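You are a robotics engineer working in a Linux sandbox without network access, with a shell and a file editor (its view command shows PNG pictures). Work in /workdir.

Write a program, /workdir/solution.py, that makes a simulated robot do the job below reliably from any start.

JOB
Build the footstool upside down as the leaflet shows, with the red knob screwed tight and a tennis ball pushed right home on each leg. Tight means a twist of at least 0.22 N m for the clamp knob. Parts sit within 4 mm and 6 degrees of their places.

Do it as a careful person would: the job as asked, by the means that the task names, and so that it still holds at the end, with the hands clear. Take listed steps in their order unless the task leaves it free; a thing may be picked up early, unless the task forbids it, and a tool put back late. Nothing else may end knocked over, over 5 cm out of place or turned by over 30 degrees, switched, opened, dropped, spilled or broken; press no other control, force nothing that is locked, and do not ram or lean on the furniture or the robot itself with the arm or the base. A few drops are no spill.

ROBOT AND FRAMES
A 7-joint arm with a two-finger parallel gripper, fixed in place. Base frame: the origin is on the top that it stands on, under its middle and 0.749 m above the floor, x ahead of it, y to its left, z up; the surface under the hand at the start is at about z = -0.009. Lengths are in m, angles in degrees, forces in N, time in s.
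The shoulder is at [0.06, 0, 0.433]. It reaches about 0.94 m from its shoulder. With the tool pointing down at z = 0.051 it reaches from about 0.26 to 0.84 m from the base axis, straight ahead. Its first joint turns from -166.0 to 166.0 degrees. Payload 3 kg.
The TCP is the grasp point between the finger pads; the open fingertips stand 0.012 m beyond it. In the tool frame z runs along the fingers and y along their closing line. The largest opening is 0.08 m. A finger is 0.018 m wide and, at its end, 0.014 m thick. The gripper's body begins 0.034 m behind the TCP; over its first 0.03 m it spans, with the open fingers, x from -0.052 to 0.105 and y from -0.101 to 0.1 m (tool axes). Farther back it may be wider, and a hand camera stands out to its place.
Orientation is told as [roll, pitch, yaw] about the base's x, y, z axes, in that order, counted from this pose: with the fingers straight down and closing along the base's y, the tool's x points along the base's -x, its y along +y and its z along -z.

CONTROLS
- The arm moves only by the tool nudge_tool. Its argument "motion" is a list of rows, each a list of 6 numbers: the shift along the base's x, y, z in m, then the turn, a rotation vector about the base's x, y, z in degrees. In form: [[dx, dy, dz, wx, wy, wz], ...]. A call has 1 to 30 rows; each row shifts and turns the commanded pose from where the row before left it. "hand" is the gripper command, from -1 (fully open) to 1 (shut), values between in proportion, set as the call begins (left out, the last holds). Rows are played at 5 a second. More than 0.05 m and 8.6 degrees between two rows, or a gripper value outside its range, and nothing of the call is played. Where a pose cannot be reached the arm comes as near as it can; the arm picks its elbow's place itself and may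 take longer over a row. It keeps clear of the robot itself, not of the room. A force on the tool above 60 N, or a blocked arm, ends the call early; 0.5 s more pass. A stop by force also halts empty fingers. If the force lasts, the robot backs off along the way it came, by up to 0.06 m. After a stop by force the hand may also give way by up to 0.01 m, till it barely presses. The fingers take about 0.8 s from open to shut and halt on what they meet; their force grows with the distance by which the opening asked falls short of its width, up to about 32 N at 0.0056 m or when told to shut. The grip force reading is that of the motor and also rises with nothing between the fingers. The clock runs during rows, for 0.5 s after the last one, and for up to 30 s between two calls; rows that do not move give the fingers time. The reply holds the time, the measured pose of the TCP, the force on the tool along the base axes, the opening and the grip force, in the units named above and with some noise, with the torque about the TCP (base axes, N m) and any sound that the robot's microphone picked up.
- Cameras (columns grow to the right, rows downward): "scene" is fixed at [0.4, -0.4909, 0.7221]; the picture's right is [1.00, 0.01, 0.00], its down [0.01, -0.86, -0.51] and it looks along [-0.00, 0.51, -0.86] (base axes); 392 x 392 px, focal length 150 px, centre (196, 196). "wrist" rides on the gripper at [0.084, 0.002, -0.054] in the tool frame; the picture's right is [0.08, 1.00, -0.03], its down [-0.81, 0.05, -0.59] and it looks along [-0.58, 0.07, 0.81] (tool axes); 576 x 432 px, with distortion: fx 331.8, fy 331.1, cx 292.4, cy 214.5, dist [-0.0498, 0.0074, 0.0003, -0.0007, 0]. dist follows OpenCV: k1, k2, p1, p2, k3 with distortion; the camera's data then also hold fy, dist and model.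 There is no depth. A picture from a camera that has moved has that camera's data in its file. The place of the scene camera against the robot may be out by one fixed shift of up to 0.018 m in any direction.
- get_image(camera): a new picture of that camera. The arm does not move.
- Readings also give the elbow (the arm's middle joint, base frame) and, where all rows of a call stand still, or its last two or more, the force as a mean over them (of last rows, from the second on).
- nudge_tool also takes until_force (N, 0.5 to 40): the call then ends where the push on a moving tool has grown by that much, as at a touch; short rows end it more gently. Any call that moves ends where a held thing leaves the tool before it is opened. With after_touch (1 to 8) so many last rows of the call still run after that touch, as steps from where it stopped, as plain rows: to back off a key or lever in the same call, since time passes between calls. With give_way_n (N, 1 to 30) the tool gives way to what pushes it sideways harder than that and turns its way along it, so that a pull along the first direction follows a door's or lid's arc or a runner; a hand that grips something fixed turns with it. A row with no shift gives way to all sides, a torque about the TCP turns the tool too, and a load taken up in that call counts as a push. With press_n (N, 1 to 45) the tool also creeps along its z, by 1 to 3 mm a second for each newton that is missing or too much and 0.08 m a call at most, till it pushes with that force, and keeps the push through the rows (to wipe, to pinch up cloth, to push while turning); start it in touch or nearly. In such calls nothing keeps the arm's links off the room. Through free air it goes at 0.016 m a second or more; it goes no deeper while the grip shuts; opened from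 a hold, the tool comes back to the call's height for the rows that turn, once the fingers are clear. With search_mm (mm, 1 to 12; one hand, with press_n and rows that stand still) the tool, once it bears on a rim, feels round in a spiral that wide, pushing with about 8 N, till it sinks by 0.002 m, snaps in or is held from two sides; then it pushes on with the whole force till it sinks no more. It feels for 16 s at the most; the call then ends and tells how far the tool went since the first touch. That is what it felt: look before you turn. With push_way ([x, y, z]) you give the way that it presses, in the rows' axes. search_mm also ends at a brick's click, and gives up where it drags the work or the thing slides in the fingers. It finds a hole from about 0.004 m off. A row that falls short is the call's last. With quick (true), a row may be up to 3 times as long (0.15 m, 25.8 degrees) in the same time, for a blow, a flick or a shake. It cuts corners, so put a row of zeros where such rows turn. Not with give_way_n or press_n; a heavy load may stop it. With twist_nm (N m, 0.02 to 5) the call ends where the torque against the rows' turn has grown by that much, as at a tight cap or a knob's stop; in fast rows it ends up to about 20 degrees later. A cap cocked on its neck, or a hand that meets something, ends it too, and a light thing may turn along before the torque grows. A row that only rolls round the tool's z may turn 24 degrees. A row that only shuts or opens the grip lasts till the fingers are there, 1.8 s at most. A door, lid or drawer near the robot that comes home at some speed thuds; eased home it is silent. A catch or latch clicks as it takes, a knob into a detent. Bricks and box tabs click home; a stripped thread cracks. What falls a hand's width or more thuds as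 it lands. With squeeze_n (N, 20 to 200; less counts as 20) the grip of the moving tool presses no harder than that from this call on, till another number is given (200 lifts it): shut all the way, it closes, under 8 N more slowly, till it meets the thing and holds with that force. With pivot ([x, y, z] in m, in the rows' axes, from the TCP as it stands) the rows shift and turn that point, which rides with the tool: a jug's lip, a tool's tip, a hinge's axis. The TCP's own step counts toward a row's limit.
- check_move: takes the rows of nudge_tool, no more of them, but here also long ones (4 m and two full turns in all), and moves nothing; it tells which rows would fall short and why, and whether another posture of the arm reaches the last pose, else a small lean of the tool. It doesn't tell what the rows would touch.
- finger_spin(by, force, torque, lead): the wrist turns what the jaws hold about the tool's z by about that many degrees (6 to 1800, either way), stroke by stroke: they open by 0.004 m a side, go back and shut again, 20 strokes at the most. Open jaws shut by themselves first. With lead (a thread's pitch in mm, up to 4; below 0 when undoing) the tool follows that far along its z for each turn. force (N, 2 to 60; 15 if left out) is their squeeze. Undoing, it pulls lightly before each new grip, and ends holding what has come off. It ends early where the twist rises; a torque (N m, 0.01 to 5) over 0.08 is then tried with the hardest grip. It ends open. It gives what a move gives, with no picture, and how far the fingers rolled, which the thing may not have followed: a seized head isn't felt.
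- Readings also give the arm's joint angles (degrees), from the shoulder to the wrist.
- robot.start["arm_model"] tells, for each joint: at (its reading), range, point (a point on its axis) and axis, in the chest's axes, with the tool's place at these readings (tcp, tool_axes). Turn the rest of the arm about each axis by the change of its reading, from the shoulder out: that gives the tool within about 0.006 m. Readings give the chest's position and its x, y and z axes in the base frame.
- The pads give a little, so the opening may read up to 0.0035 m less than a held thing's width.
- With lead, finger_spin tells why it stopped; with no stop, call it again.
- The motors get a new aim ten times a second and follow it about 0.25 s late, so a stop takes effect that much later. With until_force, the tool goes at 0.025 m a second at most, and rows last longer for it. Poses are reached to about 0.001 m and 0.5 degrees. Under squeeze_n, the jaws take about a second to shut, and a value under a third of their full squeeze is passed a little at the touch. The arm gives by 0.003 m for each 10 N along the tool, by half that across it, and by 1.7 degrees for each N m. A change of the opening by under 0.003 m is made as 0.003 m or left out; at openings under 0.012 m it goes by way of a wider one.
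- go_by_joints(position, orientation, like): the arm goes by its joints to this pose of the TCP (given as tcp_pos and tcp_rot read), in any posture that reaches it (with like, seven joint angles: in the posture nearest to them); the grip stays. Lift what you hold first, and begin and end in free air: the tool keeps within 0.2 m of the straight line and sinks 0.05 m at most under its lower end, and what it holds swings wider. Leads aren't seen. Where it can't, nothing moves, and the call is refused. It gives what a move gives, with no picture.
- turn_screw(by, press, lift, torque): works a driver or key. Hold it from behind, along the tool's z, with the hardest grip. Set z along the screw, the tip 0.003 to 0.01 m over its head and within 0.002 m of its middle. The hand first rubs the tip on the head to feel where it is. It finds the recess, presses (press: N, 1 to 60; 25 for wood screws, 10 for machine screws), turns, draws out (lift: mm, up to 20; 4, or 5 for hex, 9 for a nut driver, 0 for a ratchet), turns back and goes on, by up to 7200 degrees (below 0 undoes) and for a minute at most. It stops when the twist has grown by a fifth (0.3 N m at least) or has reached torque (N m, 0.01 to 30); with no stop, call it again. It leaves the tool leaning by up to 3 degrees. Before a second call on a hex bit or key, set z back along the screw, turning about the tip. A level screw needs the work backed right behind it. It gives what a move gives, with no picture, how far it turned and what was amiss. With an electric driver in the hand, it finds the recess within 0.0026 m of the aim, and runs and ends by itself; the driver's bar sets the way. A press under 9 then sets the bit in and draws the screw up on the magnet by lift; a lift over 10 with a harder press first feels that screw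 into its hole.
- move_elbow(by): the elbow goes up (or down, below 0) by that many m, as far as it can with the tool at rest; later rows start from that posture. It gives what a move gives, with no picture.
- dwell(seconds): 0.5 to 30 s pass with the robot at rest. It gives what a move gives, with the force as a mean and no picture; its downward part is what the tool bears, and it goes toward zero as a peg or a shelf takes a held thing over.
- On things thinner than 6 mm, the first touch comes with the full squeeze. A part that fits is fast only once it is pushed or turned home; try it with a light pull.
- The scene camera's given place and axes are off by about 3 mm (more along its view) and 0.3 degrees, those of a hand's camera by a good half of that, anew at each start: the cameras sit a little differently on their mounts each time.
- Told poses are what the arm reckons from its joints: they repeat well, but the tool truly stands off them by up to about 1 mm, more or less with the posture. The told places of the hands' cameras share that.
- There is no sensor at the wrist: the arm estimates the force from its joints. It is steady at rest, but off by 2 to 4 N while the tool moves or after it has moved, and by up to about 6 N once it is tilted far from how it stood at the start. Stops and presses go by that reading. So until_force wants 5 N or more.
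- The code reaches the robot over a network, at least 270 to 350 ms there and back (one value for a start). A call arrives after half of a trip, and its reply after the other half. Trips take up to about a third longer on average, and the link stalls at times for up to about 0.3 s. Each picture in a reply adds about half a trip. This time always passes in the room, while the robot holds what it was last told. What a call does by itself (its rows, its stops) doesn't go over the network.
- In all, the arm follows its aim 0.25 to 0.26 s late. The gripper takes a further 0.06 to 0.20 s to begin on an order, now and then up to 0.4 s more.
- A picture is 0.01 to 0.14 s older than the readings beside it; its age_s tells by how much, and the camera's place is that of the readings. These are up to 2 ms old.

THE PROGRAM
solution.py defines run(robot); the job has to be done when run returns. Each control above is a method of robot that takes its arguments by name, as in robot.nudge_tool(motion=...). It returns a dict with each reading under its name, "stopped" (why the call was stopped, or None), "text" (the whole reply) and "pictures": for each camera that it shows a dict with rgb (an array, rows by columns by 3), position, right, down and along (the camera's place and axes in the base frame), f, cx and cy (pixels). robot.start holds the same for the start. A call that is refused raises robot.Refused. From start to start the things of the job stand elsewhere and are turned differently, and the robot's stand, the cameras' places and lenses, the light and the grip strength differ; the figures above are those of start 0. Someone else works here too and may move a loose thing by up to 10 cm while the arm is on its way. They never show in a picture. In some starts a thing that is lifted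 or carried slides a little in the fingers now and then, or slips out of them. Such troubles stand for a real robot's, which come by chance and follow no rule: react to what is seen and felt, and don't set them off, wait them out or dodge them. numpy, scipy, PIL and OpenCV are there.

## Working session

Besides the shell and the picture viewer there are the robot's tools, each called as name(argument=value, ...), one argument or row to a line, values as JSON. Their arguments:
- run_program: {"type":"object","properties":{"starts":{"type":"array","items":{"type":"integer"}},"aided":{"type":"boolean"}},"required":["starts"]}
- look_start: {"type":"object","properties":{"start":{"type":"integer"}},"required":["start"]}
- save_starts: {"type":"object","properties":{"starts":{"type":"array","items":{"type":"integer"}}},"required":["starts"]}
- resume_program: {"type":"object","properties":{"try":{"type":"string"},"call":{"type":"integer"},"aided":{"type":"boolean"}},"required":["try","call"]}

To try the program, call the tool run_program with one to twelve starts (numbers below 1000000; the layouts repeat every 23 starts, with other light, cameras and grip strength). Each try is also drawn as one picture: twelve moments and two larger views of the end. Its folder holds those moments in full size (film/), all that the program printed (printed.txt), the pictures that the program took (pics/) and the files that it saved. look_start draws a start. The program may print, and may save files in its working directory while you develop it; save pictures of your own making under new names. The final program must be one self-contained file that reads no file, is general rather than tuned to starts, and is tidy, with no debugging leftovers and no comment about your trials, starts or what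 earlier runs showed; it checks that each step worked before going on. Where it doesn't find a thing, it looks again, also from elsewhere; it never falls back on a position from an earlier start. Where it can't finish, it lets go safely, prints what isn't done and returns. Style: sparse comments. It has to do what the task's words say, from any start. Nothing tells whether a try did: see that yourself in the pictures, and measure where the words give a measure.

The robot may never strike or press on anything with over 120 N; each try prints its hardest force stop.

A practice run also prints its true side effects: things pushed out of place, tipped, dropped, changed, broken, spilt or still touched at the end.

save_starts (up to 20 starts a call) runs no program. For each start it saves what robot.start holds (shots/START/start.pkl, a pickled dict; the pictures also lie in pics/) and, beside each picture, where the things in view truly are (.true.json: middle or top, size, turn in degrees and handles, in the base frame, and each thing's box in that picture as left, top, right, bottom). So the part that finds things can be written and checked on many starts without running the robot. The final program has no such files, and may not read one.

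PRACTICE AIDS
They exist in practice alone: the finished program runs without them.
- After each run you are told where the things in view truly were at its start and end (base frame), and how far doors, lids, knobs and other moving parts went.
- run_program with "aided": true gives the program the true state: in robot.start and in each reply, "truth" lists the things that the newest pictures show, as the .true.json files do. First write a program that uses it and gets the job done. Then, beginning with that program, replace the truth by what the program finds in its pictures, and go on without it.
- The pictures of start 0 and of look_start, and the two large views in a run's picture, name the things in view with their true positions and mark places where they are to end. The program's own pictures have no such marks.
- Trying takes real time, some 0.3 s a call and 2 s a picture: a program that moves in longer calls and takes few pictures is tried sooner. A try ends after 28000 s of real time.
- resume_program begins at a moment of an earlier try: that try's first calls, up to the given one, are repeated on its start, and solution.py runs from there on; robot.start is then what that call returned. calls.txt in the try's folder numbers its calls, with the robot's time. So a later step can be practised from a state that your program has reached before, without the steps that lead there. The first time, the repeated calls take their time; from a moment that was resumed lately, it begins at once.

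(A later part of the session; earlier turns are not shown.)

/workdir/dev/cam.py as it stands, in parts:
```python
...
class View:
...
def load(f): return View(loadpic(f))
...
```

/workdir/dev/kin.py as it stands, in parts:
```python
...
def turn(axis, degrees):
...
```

```bash
cd /workdir && cat dev/plan.py dev/base.py dev/seatdet.py dev/collect.py dev/m.py
```

```text
from kin import *
import pickle
def hand_shape(gap):
    y = gap / 2
    s = [(0, k * (y + d), z, r) for k in (-1, 1) for d, z, r in ((0.007, 0.003, 0.009), (0.01, -0.012, 0.011), (0.014, -0.027, 0.013))]
    s += [(x, y, -0.049, 0.015) for x in (-0.01, 0.01) for y in np.linspace(-0.087, 0.087, 9)]
    s += [(0, y, -0.08, 0.032) for y in np.linspace(-0.075, 0.075, 5)]
    s += [(0.093, 0, -0.068, 0.03), (0.065, 0, -0.1, 0.025), (-0.035, 0.05, -0.09, 0.025), (-0.035, -0.05, -0.09, 0.025)]
    s += [(0, 0, z, 0.052) for z in (-0.13, -0.18, -0.24)]
    return np.array(s)
def arm_shape(q, shape):
    p, rot, elbow, wrist, r4, r6 = forward(q)
    fore, pin, hinge = r4[..., 2], r6[..., 1], r4[..., 1]
    links = [wrist - d * fore for d in (0, 0.2, 0.26, 0.32)] + [wrist - d * fore + 0.07 * pin for d in (0, 0.07, 0.14)]
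    links += [elbow + 0.05 * hinge, elbow - 0.05 * hinge]
    hand = p[..., None, :] + shape[:, :3] @ np.swapaxes(rot, -1, -2)
    return np.concatenate([hand, np.stack(links, -2)], -2), np.r_[shape[:, 3], np.full(len(links), 0.06)]
def post(xy, radius, low, high):
    def distance(p):
        a = np.hypot(p[..., 0] - xy[0], p[..., 1] - xy[1]) - radius
        b = np.maximum(low - p[..., 2], p[..., 2] - high)
        return np.hypot(np.maximum(a, 0), np.maximum(b, 0)) + np.minimum(np.maximum(a, b), 0)
    return distance
def box(centre, rot, half):
    def distance(p):
        d = np.abs((p - centre) @ rot) - half
        return np.linalg.norm(np.maximum(d, 0), axis=-1) + np.minimum(d.max(-1), 0)
    return distance
OWN = [post((0.06, 0), 0.1, 0.1, 0.5), post((-.165,.175),.04,0,2), box(np.array([-0.025, 0.04, 0.05]), np.eye(3), np.array([0.178, 0.178, 0.05]))]
def clearance(q, shape, obstacles):
    c, r = arm_shape(q, shape)
    return np.min([(o(c) - r).min(-1) for o in obstacles + OWN], 0)
SW = np.array([0, 20, -20, 45, -45.0])
def choose(path, rots, shape, obstacles, now, bias=0):
    path = np.broadcast_to(path, (len(rots),) + np.shape(path)[-2:])
    p = path[:, None] + np.zeros((len(SW), 1, 1)); R = np.broadcast_to(rots[:, None, None], p.shape + (3,))
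    q = inverse(p, R, np.broadcast_to(SW[:, None], p.shape[:-1]))
    fp, fr = forward(q)[:2]
    bad = (np.linalg.norm(fp - p, axis=-1) > 2e-4) | (np.abs(fr - R).max((-1, -2)) > 2e-3)
    lim = LIMITS.copy(); lim[3, 0] = 36
    margin = np.minimum(q - lim[:, 0], lim[:, 1] - q).min((-1, -2))
    jump = np.abs(np.diff(q, axis=2)).max((-1, -2), initial=0)
    clear = clearance(q, shape, obstacles).min(-1)
    cost = np.reshape(bias, (-1, 1)) + np.abs(SW) / 10 + np.maximum(12 - margin, 0) / 2 + np.maximum(0.02 - clear, 0) * 600 + np.abs(q[:, :, 0] - now).max(-1) / 100
    cost[bad.any(-1) | (margin < 1.5) | (clear < -0.002) | (jump > 45)] = np.inf
    i, j = np.unravel_index(np.argmin(cost), cost.shape)
    return i, q[i, j, 0], (cost[i, j], margin[i, j], clear[i, j], SW[j])
from base import A, things
class B(A):
    def __init__(s, robot):
        A.__init__(s, robot); s.f = open('log.txt', 'w')
    def log(s, *a): print(*a, file=s.f, flush=True)
    @property
    def q(s): return np.array(s.last['joint angles'])
    def show(s, tag=''):
        l = s.last
        ex={k:v for k,v in l.items() if k not in ('t','tcp_pos','tcp_rot','wrist_force','wrist_torque','finger_gap','grasp_force','stopped','text','pictures','truth','joint angles','elbow','chest position','chest axes','arm_model') and 'allow' not in k}
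        s.log(tag, f"t{l['t']}", str([l['tcp_pos'], l['tcp_rot'], l['wrist_force'], l['wrist_torque']]).replace(',', '')[1:-1], l['finger_gap'], l['grasp_force'], (l['stopped'] or '')[11:60], {k:v for k,v in ex.items() if 'stopped' not in k and 'mean' not in k} or '')
    def joints(s, q):
        p, R = forward(q)[:2]
        s.last = s.r.go_by_joints(position=p.tolist(), orientation=Rotation.from_matrix(R @ DOWN).as_euler('xyz', degrees=True).tolist(), like=[float(v) for v in q])
        return s.last
    def travel(s, q, shape, obs):
        def free(a, b):
            return clearance(a + np.linspace(0, 1, 30)[:, None] * (b - a), shape, obs).min()
        if free(s.q, q) < min(0.02, clearance(q, shape, obs) - .003, clearance(s.q, shape, obs) - .003):
            def high(q):
                p = forward(q)[0]; az = np.degrees(np.arctan2(p[1], p[0] - .06))
                return np.array([az, -5, 0, 115, 0, 70, q[6]])
            s.log('via high', free(s.q, high(s.q)), free(high(q), q))
            s.joints(high(s.q)); s.joints(high(q))
        return s.joints(q)
import numpy as np, cv2, pickle, os, time
from scipy.spatial.transform import Rotation as Rot
DOWN=np.diag([-1.,1,-1])
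def rz(a): return Rot.from_euler('z',a,degrees=True).as_matrix()
def ry(a): return Rot.from_euler('y',a,degrees=True).as_matrix()
def rx(a): return Rot.from_euler('x',a,degrees=True).as_matrix()
class A:
    def __init__(s,robot):
        s.r=robot; s.last=robot.start; s.n=0
    @property
    def p(s): return np.array(s.last['tcp_pos'])
    @property
    def R(s): return Rot.from_euler('xyz',s.last['tcp_rot'],degrees=True).as_matrix()@DOWN
    def show(s,tag=''):
        l=s.last
        print(tag,'t',l['t'],l['tcp_pos'],l['tcp_rot'],'F',l['wrist_force'],'T',l['wrist_torque'],'gap',l['finger_gap'],l['grasp_force'],'stop',l['stopped'],{k:v for k,v in l.items() if k not in ('t','tcp_pos','tcp_rot','wrist_force','wrist_torque','finger_gap','grasp_force','stopped','text','pictures','truth','joint angles','elbow','chest position','chest axes','arm_model')})
    def go(s,p=None,R=None,step=0.04,**k):
        p=s.p if p is None else np.array(p,float); R=s.R if R is None else R
        d=p-s.p; w=Rot.from_matrix(R@s.R.T).as_rotvec(degrees=True)
        n=int(max(1,np.ceil(np.linalg.norm(d)/step),np.ceil(np.linalg.norm(w)/8)))
        rows=[[float(v) for v in np.r_[d,w]/n]]*n
        for i in range(0,n,30):
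            s.last=s.r.nudge_tool(motion=rows[i:i+30],**k)
            if s.last['stopped']: break
        return s.last
    def still(s,n=3,**k):
        s.last=s.r.nudge_tool(motion=[[0]*6]*n,**k); return s.last
    def pic(s,name=None,cam='wrist'):
        r=s.r.get_image(camera=cam)
        s.n+=1
        pickle.dump(r,open(f'{name or s.n}.pkl','wb'))
        return r
def things(r,name): return [t for t in r['truth'] if t['name']==name] if isinstance(r['truth'],list) else [t for t in r['truth']['things'] if t['name']==name]
from cam import *
from scipy import ndimage
def detect_seat(views,z=.016):
    g=np.arange(-1,1,.004);X,Y=np.meshgrid(g,g,indexing='ij');P=np.stack([X,Y,0*X+z],-1)
    k=np.arange(-10,11)*.004;r=np.hypot(*np.meshgrid(k,k));ki=(r<.024)/np.sum(r<.024);ko=((r>.029)&(r<.04));ko=ko/ko.sum()
    S=0;W=0
    for v in views:
        L=np.log(cv2.GaussianBlur(v.rgb.astype('f4'),(0,0),1)+12);F=L[...,2]-L[...,0]
        uv=v.px(P).astype('f4');c=(P-v.pos)@v.R;ok=(c[...,2]>.5*np.linalg.norm(c,axis=-1))&(uv[...,0]>0)&(uv[...,0]<575)&(uv[...,1]>0)&(uv[...,1]<431)
        o=cv2.remap(F,uv[...,0],uv[...,1],1);ok=cv2.erode(ok.astype('u1'),np.ones((15,15),'u1'))
        S=S+ok*(cv2.filter2D(o,-1,ki-ko));W=W+ok
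    S=S/np.maximum(W,1);best=(-9,)
    for a in range(0,90,4):
        m=np.min([np.roll(S,(-round(22*np.cos(t)),-round(22*np.sin(t))),(0,1)) for t in np.radians(a+90*np.arange(4))],0)
        i=np.unravel_index(m.argmax(),m.shape);best=max(best,(m[i],g[i[0]],g[i[1]],a))
    return best
from plan import *
from seatdet import View,detect_seat
def run(robot):
    a=B(robot); seen={}; data=[]
    def pic(tag):
        r=robot.get_image(camera='wrist'); data.append(dict(tag=tag,pic=r['pictures']['wrist'],truth=r['truth'],state={k:v for k,v in a.last.items() if k not in('pictures','truth')}))
        pickle.dump(data,open('data.pkl','wb'))
        for n in set(t['name'] for t in r['truth']):
            if len(things(r,n))>=len(seen.get(n,[])): seen[n]=things(r,n)
    w=robot.start['pictures']['wrist']; cp=a.R.T@(w['position']-a.p); ca=a.R.T@unit(w['along']-.1*w['down'])
    data.append(dict(tag='start',pic=w,scene=robot.start['pictures']['scene'],truth=robot.start['truth'],state={k:v for k,v in a.last.items() if k not in('pictures','truth')}))
    a.go([*a.p[:2],.43],a.R)
    az=np.arange(-100,101,40.)
    if a.q[0]>0: az=az[::-1]
    for b in az:
        a.joints(np.array([b,-28,0,122,0,100,0.])); a.show('survey'); pic('survey')
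        if b in (-60,-20,20,60,100): a.joints(np.array([b-10,-15,0,115,0,115,0.])); pic('steep')
    det=detect_seat([View(d['pic']) for d in data[1:]]); a.log(det); C=np.array(det[1:3]); z0=np.median([l['foot_top_z'][0] for l in seen['footstool leg']])-.004
    if 'footstool leaflet' in seen: leaf=seen['footstool leaflet'][0]
    else:
        b=np.array([t['centre'] for t in seen['tennis ball']]); d=unit(unit(b[1]-b[3])+np.cross(unit(b[0]-b[1]),UP))
        leaf=dict(centre=(b[0]+b[3])/2+.29*d+.09*UP,yaw=np.degrees(np.arctan2(d[1],d[0]))-90,size=[.46,.24,.27])
    obs=[box(np.array(leaf['centre']),turn(2,leaf['yaw']),np.array(leaf['size'])/2-[0,.02,0]),post(C,.13,z0,z0+.05),post(C,.005,0,z0+.135)]
    obs+=[post(b['centre'],.032,0,z0+.065) for b in seen['tennis ball']]+[post(b['centre'],.012,0,z0+.165) for b in seen['footstool leg']]
    Y,P=[v.ravel() for v in np.meshgrid(np.arange(0,360,15.),[0,-10,10,-20,20,30,-30,40.,-40])]; H=hand_shape(.08)
    def look(tag,pt,d,bias):
        Rs=attitude(Y,P); p=np.array(pt)-Rs@(cp+d*ca)
        j,q,info=choose(p[:,None],Rs,H,obs,a.q,bias); a.log(tag,Y[j],P[j],q.round(),np.round(info,3))
        if not np.isfinite(info[0]): return 0
        try: a.travel(q,H,obs)
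        except robot.Refused as e: a.log('REFUSED',e); return 0
        a.log(a.q.round()); pic(tag); return Y[j]
    y=look('seat',[*C,.02],.33,abs(P-20)/5)
    Y3=np.arange(0,360,15.)
    j,q,info=choose(np.array([[*C,z0+.2]]),attitude(Y3,0*Y3),H,obs,a.q)
    for q7 in (100,-45,-190):
        q=q.copy(); q[6]=q7; a.log('spin',q.round(),clearance(q,H,obs))
        if clearance(q,H,obs)>.005:
            try: a.travel(q,H,obs); a.log(a.q.round()); pic('seatspin')
            except robot.Refused as e: a.log('REFUSED',e)
    for l in seen['footstool leg'][:2]: look('leg',np.array(l['centre'])+UP*.03,.19,abs(P)/3)
    look('brace',seen['cross brace'][0]['centre'],.28,abs(P)/3)
    if 'clamp knob' in seen: look('knob',seen['clamp knob'][0]['centre'],.25,abs(P)/3)
    look('ball',seen['tennis ball'][2]['centre'],.25,abs(P)/3)
import sys,cv2,numpy as np
# usage: m.py out cols scale files...
out,cols,sc=sys.argv[1],int(sys.argv[2]),float(sys.argv[3])
ims=[]
for f in sys.argv[4:]:
    im=cv2.imread(f); im=cv2.resize(im,(int(576*sc),int(432*sc)),interpolation=cv2.INTER_AREA if sc<1 else cv2.INTER_CUBIC)
    cv2.putText(im,f.split('/')[-1][:-4],(3,14),0,.5,(255,0,255),1); ims.append(im)
while len(ims)%cols: ims.append(ims[0]*0)
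cv2.imwrite(out,np.vstack([np.hstack(ims[i:i+cols]) for i in range(0,len(ims),cols)]))
```

```bash
cd /workdir && ls runs runs/017_start0/pics | head -80; python3 -c "
import pickle
d=pickle.load(open('runs/017_start0/data.pkl','rb'))
print([x['tag'] for x in d]); print(d[5]['truth']); print({k:v for k,v in d[5]['pic'].items() if k!='rgb'})
"; python3 dev/m.py tmp/a.png 4 0.75 $(ls runs/017_start0/pics/*wrist.png | head -12)
```

```text
runs:
002_start1
004_start1
005_start10
006_start10
007_start11
008_start18
009_start18
010_start18
011_start18
012_start18
013_start18
014_start0
014_start12
014_start14
014_start16
014_start19
014_start2
014_start21
014_start3
014_start5
014_start6
014_start8
014_start9
015_start8
016_start8
017_start0
017_start12
017_start14
017_start16
017_start17
017_start19
017_start2
017_start21
017_start3
017_start5
017_start6
017_start9

runs/017_start0/pics:
000_scene.json
000_scene.png
000_wrist.json
000_wrist.png
003_wrist.json
003_wrist.png
006_wrist.json
006_wrist.png
008_wrist.json
008_wrist.png
010_wrist.json
010_wrist.png
013_wrist.json
013_wrist.png
015_wrist.json
015_wrist.png
017_wrist.json
017_wrist.png
020_wrist.json
020_wrist.png
022_wrist.json
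022_wrist.png
024_wrist.json
024_wrist.png
027_wrist.json
027_wrist.png
029_wrist.json
029_wrist.png
032_wrist.json
032_wrist.png
034_wrist.json
034_wrist.png
037_wrist.json
037_wrist.png
043_wrist.json
043_wrist.png
048_wrist.json
048_wrist.png
051_wrist.json
051_wrist.png
['start', 'survey', 'steep', 'survey', 'steep', 'survey', 'steep', 'survey', 'steep', 'survey', 'steep', 'survey', 'seat', 'seatspin', 'seatspin', 'seatspin', 'leg', 'leg', 'brace', 'knob', 'ball']
[{'name': 'footstool leg', 'centre': [0.622, 0.117, 0.07], 'size': [0.024, 0.024, 0.15], 'yaw': -122.0, 'tilt': 0, 'foot_top_z': [-0.005, 0.145]}, {'name': 'footstool leg', 'centre': [0.162, -0.327, 0.07], 'size': [0.024, 0.024, 0.15], 'yaw': 3.0, 'tilt': 0, 'foot_top_z': [-0.005, 0.145]}, {'name': 'footstool leg', 'centre': [0.553, 0.06, 0.07], 'size': [0.024, 0.024, 0.15], 'yaw': 29.0, 'tilt': 0, 'foot_top_z': [-0.005, 0.145]}, {'name': 'footstool leg', 'centre': [0.134, -0.416, 0.07], 'size': [0.024, 0.024, 0.15], 'yaw': -45.0, 'tilt': 0, 'foot_top_z': [-0.005, 0.145]}, {'name': 'cross brace', 'centre': [0.042, -0.302, 0.002], 'size': [0.155, 0.155, 0.015], 'yaw': -37.0, 'tilt': 0, 'foot_top_z': [-0.005, 0.01]}, {'name': 'tennis ball', 'centre': [0.549, 0.154, 0.024], 'size': [0.061, 0.061, 0.058], 'yaw': -107.0, 'tilt': 0, 'foot_top_z': [-0.005, 0.053]}, {'name': 'tennis ball', 'centre': [0.488, 0.082, 0.024], 'size': [0.061, 0.061, 0.058], 'yaw': -140.0, 'tilt': 0, 'foot_top_z': [-0.005, 0.053]}, {'name': 'tennis ball', 'centre': [0.477, 0.214, 0.024], 'size': [0.061, 0.061, 0.058], 'yaw': -16.0, 'tilt': 0, 'foot_top_z': [-0.005, 0.053]}, {'name': 'tennis ball', 'centre': [0.416, 0.142, 0.024], 'size': [0.061, 0.061, 0.058], 'yaw': 2.0, 'tilt': 0, 'foot_top_z': [-0.005, 0.053]}, {'name': 'clamp knob',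 'centre': [0.235, -0.367, 0.002], 'size': [0.032, 0.032, 0.022], 'yaw': 16.0, 'tilt': 0, 'foot_top_z': [-0.009, 0.013]}]
{'position': array([0.3212, 0.0973, 0.6557]), 'right': array([-0.404 ,  0.9134,  0.0496]), 'down': array([0.8558, 0.3582, 0.3732]), 'along': array([ 0.3231,  0.1932, -0.9265]), 'f': 331.8, 'cx': 292.4, 'cy': 214.5, 'fy': 331.1, 'dist': array([-0.0498,  0.0074,  0.0003, -0.0007,  0.    ]), 'model': 'radial', 'age_s': 0.037}
```

View /workdir/tmp/a.png

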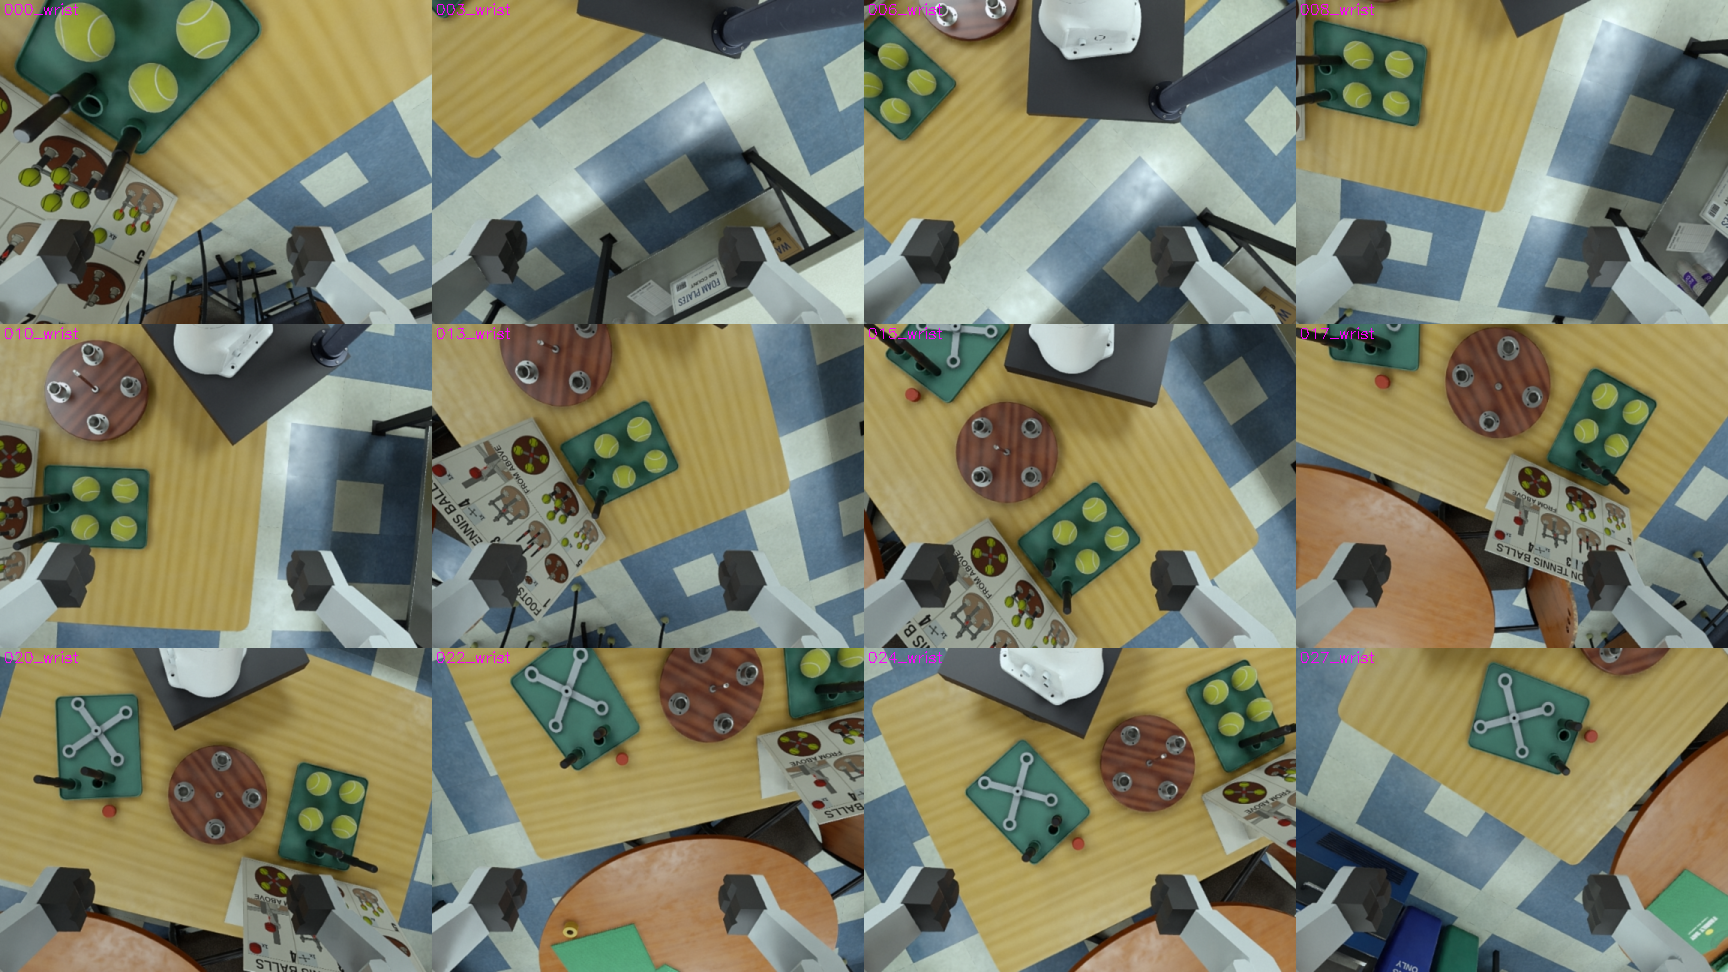

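```bash
cd /workdir && python3 dev/m.py tmp/a.png 3 1 $(ls runs/017_start0/pics/*wrist.png | tail -7) runs/017_start0/pics/000_scene.png; ls runs/009_start18/pics runs/010_start18/pics runs/011_start18/pics runs/012_start18/pics runs/013_start18/pics runs/008_start18/pics | grep -v json | tr '\n' ' '
```

```text
runs/008_start18/pics: 000_scene.png 000_wrist.png 005_wrist.png 011_wrist.png 018_wrist.png 027_wrist.png 029_wrist.png 036_wrist.png 041_wrist.png 049_wrist.png 054_wrist.png 060_wrist.png 065_wrist.png 072_wrist.png 075_wrist.png 081_wrist.png 088_wrist.png 095_wrist.png  runs/009_start18/pics: 000_scene.png 000_wrist.png 022_wrist.png 039_wrist.png 059_wrist.png 079_wrist.png  runs/010_start18/pics: 080_wrist.png 086_wrist.png 088_wrist.png 094_wrist.png 097_wrist.png 101_wrist.png 104_wrist.png 106_wrist.png  runs/011_start18/pics: 108_wrist.png 112_wrist.png 117_wrist.png 124_wrist.png 131_wrist.png 133_wrist.png 136_wrist.png 139_wrist.png  runs/012_start18/pics: 140_wrist.png 145_wrist.png 148_wrist.png 151_wrist.png  runs/013_start18/pics: 153_wrist.png 161_wrist.png 166_wrist.png 173_wrist.png 179_wrist.png 186_wrist.png 202_wrist.png 206_wrist.png 208_wrist.png 214_wrist.png 221_wrist.png 226_wrist.png 229_wrist.png 
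```

View /workdir/tmp/a.png

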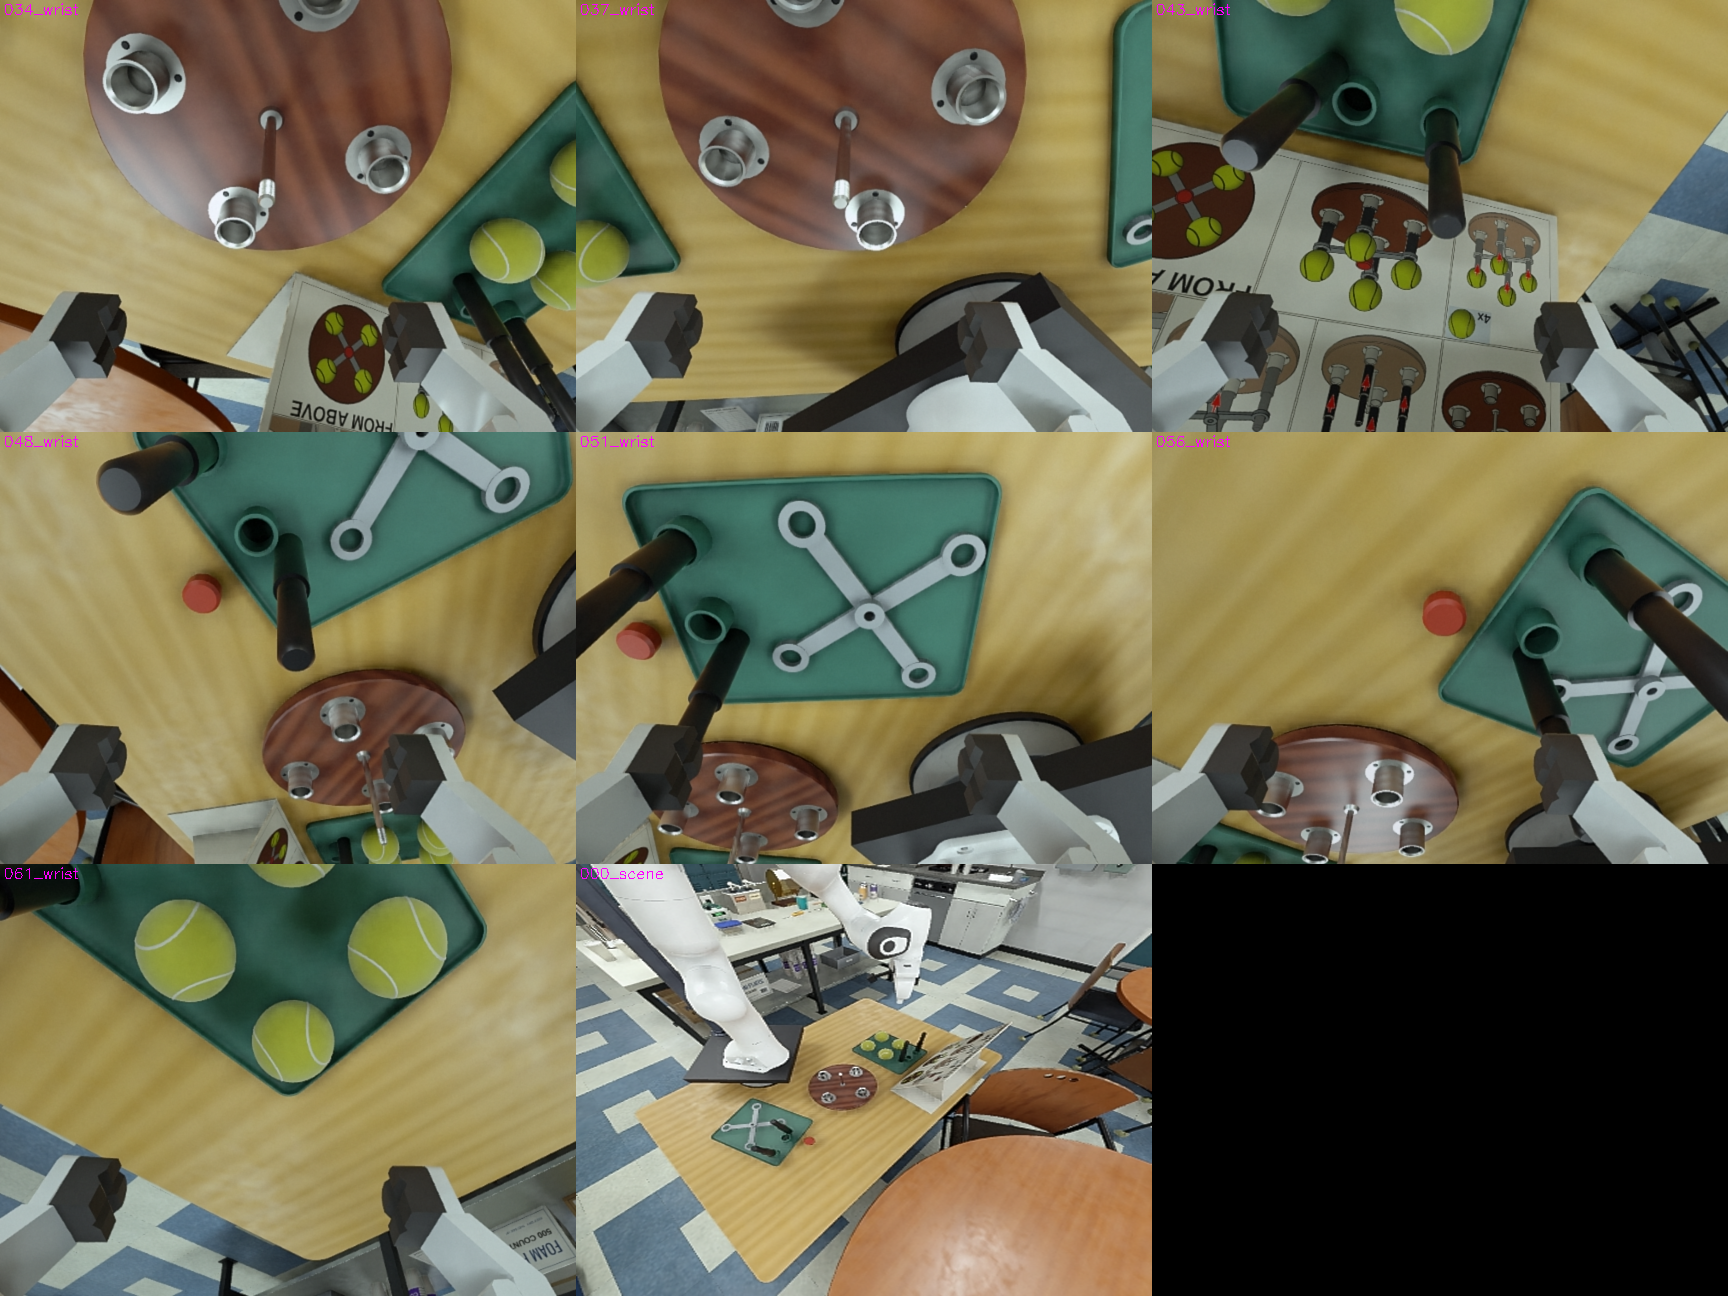

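```bash
cd /workdir && python3 dev/m.py tmp/a.png 4 0.8 runs/008_start18/pics/{011,018,027,072,095}_wrist.png runs/010_start18/pics/{080,088,094,097,106}_wrist.png runs/011_start18/pics/{117,124,139}_wrist.png runs/013_start18/pics/{166,173,229}_wrist.png
```

```text
(no output)
```

View /workdir/tmp/a.png

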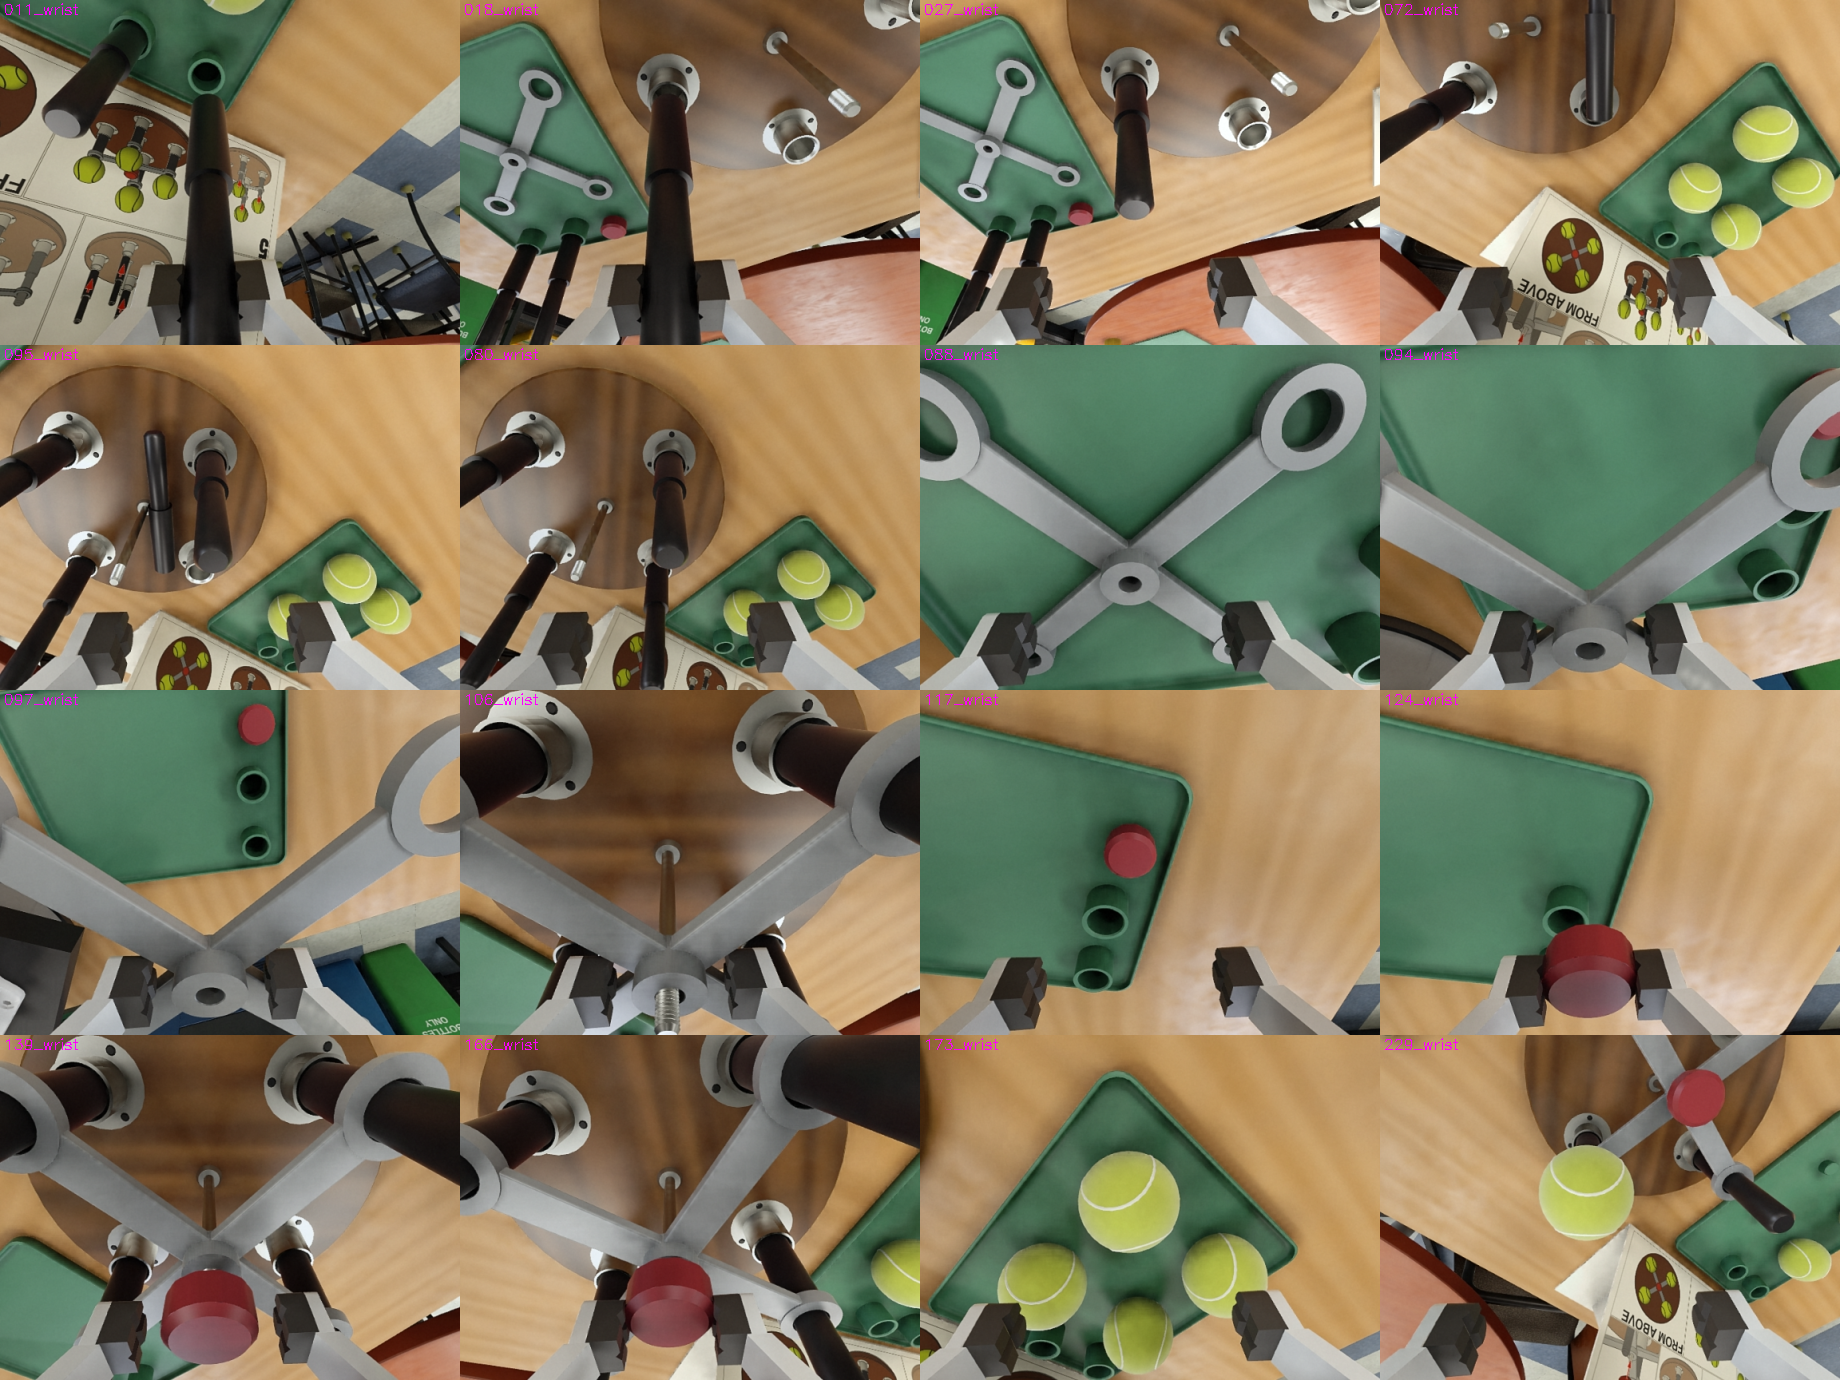

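```bash
cd /workdir && cat > dev/ds.py <<'E'
import pickle,glob,numpy as np
def sets():
    out={}
    for f in sorted(glob.glob('/workdir/runs/01[67]_start*/data.pkl')):
        s=int(f.split('start')[1].split('/')[0]); out[s]=pickle.load(open(f,'rb'))
    return dict(sorted(out.items()))
def alltruth(D):
    T=[]
    for d in D:
        for t in d['truth']:
            if not any(u['name']==t['name'] and np.linalg.norm(np.subtract(u['centre'],t['centre']))<.004 for u in T): T.append(t)
    return T
E
python3 - <<'E'
import sys; sys.path.insert(0,'dev')
from ds import *; import cv2
S=sets(); ims=[]
for s,D in S.items():
    d=max([x for x in D if x['tag'] in('survey','steep')],key=lambda x:len(x['truth']))
    im=cv2.resize(d['pic']['rgb'][...,::-1],None,fx=.8,fy=.8,interpolation=cv2.INTER_AREA); cv2.putText(im,str(s),(3,20),0,.7,(255,0,255),2); ims.append(im)
    T=alltruth(D); import collections
    print(s,dict(collections.Counter(t['name'].split()[-1] for t in T)))
ims=ims[1:]
cv2.imwrite('tmp/a.png',np.vstack([np.hstack(ims[i:i+4]) for i in range(0,12,4)]))
E
ls runs/017_start21; cat runs/017_start21/log.txt | tail -22 | head -5
```

```text
0 {'leg': 4, 'brace': 1, 'ball': 4, 'knob': 1, 'tray': 2, 'leaflet': 1, 'seat': 1}
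2 {'leg': 4, 'brace': 1, 'ball': 4, 'knob': 1, 'tray': 2, 'leaflet': 1, 'seat': 1}
3 {'leg': 4, 'brace': 1, 'ball': 4, 'knob': 1, 'tray': 2, 'leaflet': 1, 'seat': 1}
5 {'leg': 4, 'brace': 1, 'ball': 4, 'knob': 1, 'leaflet': 1, 'seat': 1, 'tray': 2}
6 {'leg': 4, 'brace': 1, 'ball': 4, 'knob': 1, 'tray': 2, 'seat': 1, 'leaflet': 1}
8 {'leg': 4, 'brace': 1, 'ball': 4, 'knob': 1, 'leaflet': 1, 'seat': 1, 'tray': 2}
9 {'leg': 4, 'brace': 1, 'ball': 4, 'knob': 1, 'tray': 2, 'leaflet': 1, 'seat': 1}
12 {'leg': 4, 'brace': 1, 'ball': 4, 'knob': 1, 'leaflet': 1, 'tray': 2, 'seat': 1}
14 {'leg': 4, 'brace': 1, 'ball': 4, 'leaflet': 1, 'seat': 1, 'tray': 2, 'knob': 1}
16 {'leg': 4, 'brace': 1, 'ball': 4, 'knob': 1, 'tray': 2, 'leaflet': 1, 'seat': 1}
17 {'leg': 4, 'brace': 1, 'ball': 4, 'knob': 1, 'leaflet': 1, 'tray': 2, 'seat': 1}
19 {'leg': 4, 'brace': 1, 'ball': 4, 'knob': 1, 'seat': 1, 'tray': 2, 'leaflet': 1}
21 {'leg': 4, 'brace': 1, 'ball': 4, 'knob': 1, 'leaflet': 1, 'seat': 1, 'tray': 2}
calls.txt
data.pkl
film
film.png
log.txt
pics
printed.txt
solution.py
survey t17.2 [0.3874 -0.1196 0.5835] [0.3 14.0 -20.0] [-0.5 -1.5 -1.1] [0.38 -0.08 -0.05] 0.0799 0.0  
survey t21.6 [0.2339 -0.3018 0.5844] [0.2 13.9 -60.0] [-2.6 -0.8 -0.2] [0.33 -0.17 -0.18] 0.0799 0.1  
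survey t26.0 [-0.0005 -0.3428 0.5837] [0.1 14.0 -99.8] [-0.5 0.1 0.0] [0.3 -0.12 -0.11] 0.0799 0.1  
(np.float32(0.39845204), np.float64(-0.49199999999999955), np.float64(-0.968), 72)
seat 0.0 0.0 [-123.   74.    0.   27.    0.   79. -123.] [   inf -9.051  0.17   0.   ]
```

View /workdir/tmp/a.png

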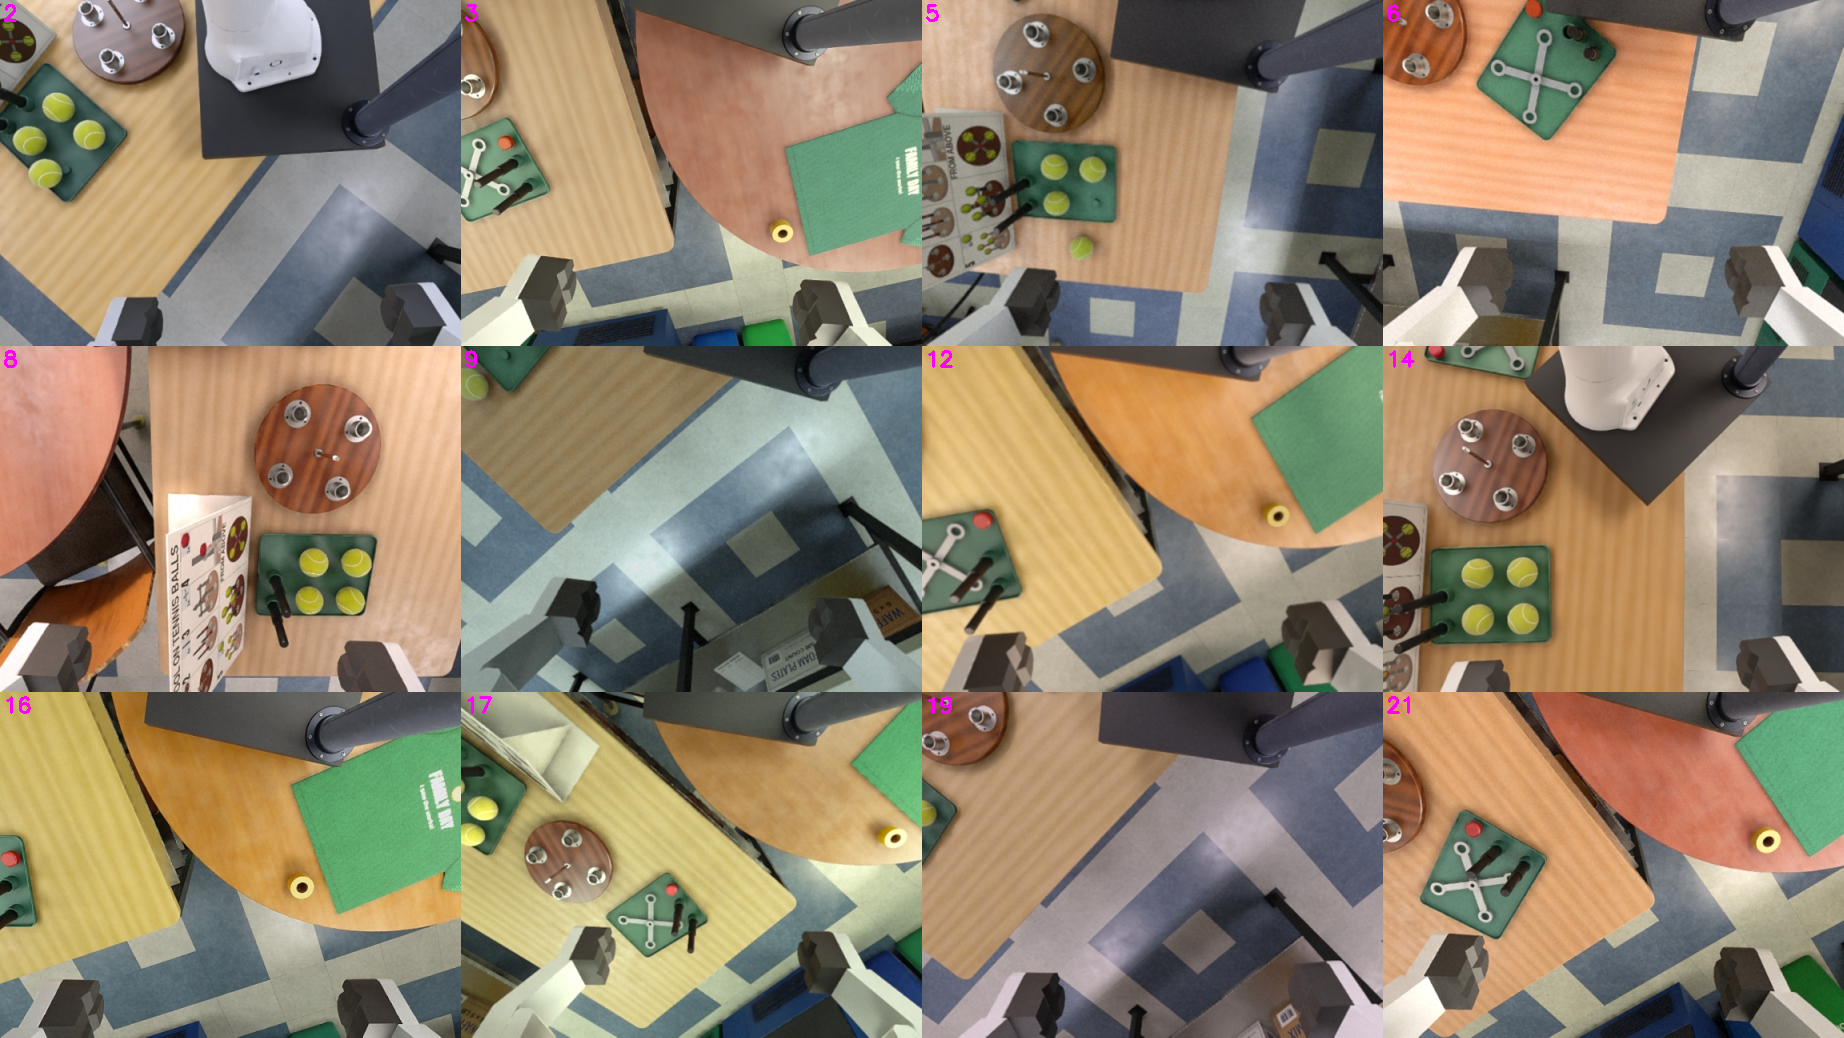

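```bash
cd /workdir && python3 - <<'E'
import sys; sys.path.insert(0,'dev')
from ds import *; from cam import *; from kin import *
S=sets()
np.set_printoptions(precision=2,suppress=True,linewidth=200)
for s,D in S.items():
    T=alltruth(D); C={}
    for d in D:
        v=View(d['pic']); L=np.log(cv2.GaussianBlur(v.rgb.astype('f4'),(0,0),1)+10)
        def add(n,P):
            P=np.atleast_2d(P); c=(P-v.pos)@v.R; uv=v.px(P)
            for (a,b),cc in zip(uv,c):
                if cc[2]>.5*np.linalg.norm(cc) and 0<a<575 and 0<b<(300 if n!='fing' else 431):
                    l=L[int(b+.5),int(a+.5)]; C.setdefault(n,[]).append([l[1]-l[0],l[2]-l[1],l.mean()])
        R=Rotation.from_euler('xyz',d['state']['tcp_rot'],degrees=True).as_matrix()@DOWN
        for t in T:
            n=t['name'].split()[-1]; c=np.array(t['centre'])
            if n in('ball','knob'): add(n,c+np.random.randn(10,3)*.003)
            if n=='leg': add(n,c+np.outer(np.linspace(-.03,.06,6),UP))
            if n=='brace': add(n,c+turn(2,t['yaw']+45+np.arange(4)*90.)@[.045,0,0]); add('tray',c+turn(2,t['yaw']+np.arange(4)*90.)@[.05,0,0])
            if n=='seat':
                c[2]=t['foot_top_z'][0]+.02; add(n,c+turn(2,t['yaw']+np.arange(4)*90.)@[.09,0,0]); add('table',c+turn(2,np.arange(12)*30.)@[.16,0,0])
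    print(f'{s:2}',' '.join(f"{n} {np.median(C[n],0)}" for n in('ball','knob','leg','brace','tray','seat','table')))
print([t for t in T if t['name'].split()[-1] in('seat','leaflet','tray')])
E
```

```text
 0 ball [ 0.07 -0.94  4.79] knob [-0.72 -0.21  4.54] leg [ 0.03 -0.14  3.5 ] brace [0.1  0.02 5.13] tray [ 0.47 -0.11  4.64] seat [-0.39 -0.22  4.44] table [-0.11 -0.51  4.87]
 2 ball [ 0.05 -1.02  5.02] knob [-0.73 -0.26  4.72] leg [ 0.03 -0.05  3.56] brace [0.04 0.09 5.26] tray [ 0.33 -0.02  4.75] seat [-0.37 -0.24  4.51] table [-0.17 -0.33  5.07]
 3 ball [ 0.06 -0.94  5.07] knob [-0.64 -0.45  4.84] leg [-0.04 -0.19  3.65] brace [ 0.02 -0.09  5.29] tray [ 0.36 -0.23  4.89] seat [-0.32 -0.35  4.72] table [-0.16 -0.26  5.05]
 5 ball [ 0.08 -0.97  4.85] knob [-0.84 -0.44  4.35] leg [-0.07 -0.15  3.45] brace [0.03 0.02 5.04] tray [ 0.44 -0.17  4.68] seat [-0.38 -0.69  4.28] table [-0.22 -0.25  4.98]
 6 ball [ 0.04 -1.61  4.95] knob [-0.89 -0.56  4.5 ] leg [-0.09 -0.12  3.72] brace [-0.01 -0.01  5.19] tray [ 0.39 -0.22  4.77] seat [-0.54 -0.45  4.68] table [-0.33 -0.29  5.17]
 8 ball [-0.03 -1.32  4.83] knob [-1.48 -0.03  4.11] leg [-0.09 -0.12  3.52] brace [-0.04  0.01  5.21] tray [ 0.28 -0.19  4.65] seat [-0.53 -0.36  4.53] table [-0.23 -0.25  5.01]
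 9 ball [ 0.07 -0.7   4.92] knob [-0.72 -0.02  4.63] leg [ 0.06 -0.13  3.4 ] brace [0.11 0.   5.02] tray [ 0.47 -0.21  4.47] seat [-0.28 -0.28  4.3 ] table [-0.15 -0.31  4.69]
12 ball [-0.01 -1.37  4.82] knob [-0.9  -0.11  4.65] leg [-0.07 -0.2   3.57] brace [-0.04 -0.05  5.21] tray [ 0.25 -0.18  4.71] seat [-0.44 -0.43  4.62] table [-0.17 -0.43  4.99]
14 ball [-0.03 -1.01  4.95] knob [-1.06  0.12  4.74] leg [-0.09 -0.15  3.52] brace [-0.04 -0.03  5.17] tray [ 0.3  -0.26  4.78] seat [-0.46 -0.3   4.54] table [-0.3  -0.43  4.86]
16 ball [-0.04 -1.56  4.62] knob [-0.79 -0.1   4.79] leg [-0.02 -0.23  3.54] brace [ 0.01 -0.02  5.17] tray [ 0.4  -0.19  4.82] seat [-0.29 -0.24  4.7 ] table [-0.12 -0.56  4.96]
17 ball [ 0.   -0.87  5.11] knob [-0.8  -0.07  4.95] leg [-0.02 -0.2   3.58] brace [ 0.06 -0.1   5.21] tray [ 0.34 -0.28  4.75] seat [-0.16 -0.17  4.91] table [-0.07 -0.4   5.11]
19 ball [-0.03 -1.01  4.88] knob [-0.75 -0.12  4.58] leg [-0.14 -0.07  3.58] brace [-0.06  0.07  5.11] tray [ 0.25 -0.08  4.68] seat [-0.5  -0.48  4.5 ] table [-0.2  -0.25  5.05]
21 ball [ 0.01 -0.94  4.96] knob [-0.92 -0.06  4.59] leg [-0.08 -0.15  3.46] brace [-0.03 -0.05  5.2 ] tray [ 0.29 -0.15  4.68] seat [-0.41 -0.28  4.59] table [-0.29 -0.33  4.93]
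[{'name': 'footstool leaflet', 'centre': [0.589, 0.14, 0.115], 'size': [0.388, 0.178, 0.245], 'yaw': 141.0, 'tilt': 0, 'foot_top_z': [-0.008, 0.237]}, {'name': 'footstool seat', 'centre': [0.507, 0.503, 0.059], 'size': [0.263, 0.263, 0.134], 'yaw': 180.0, 'tilt': 0, 'foot_top_z': [-0.008, 0.126]}, {'name': 'tennis ball tray', 'centre': [0.742, 0.342, 0.006], 'size': [0.215, 0.273, 0.028], 'yaw': 135.0, 'tilt': 0, 'foot_top_z': [-0.008, 0.021]}, {'name': 'brace tray', 'centre': [0.244, 0.648, 0.006], 'size': [0.215, 0.273, 0.028], 'yaw': 161.0, 'tilt': 0, 'foot_top_z': [-0.008, 0.021]}]
```

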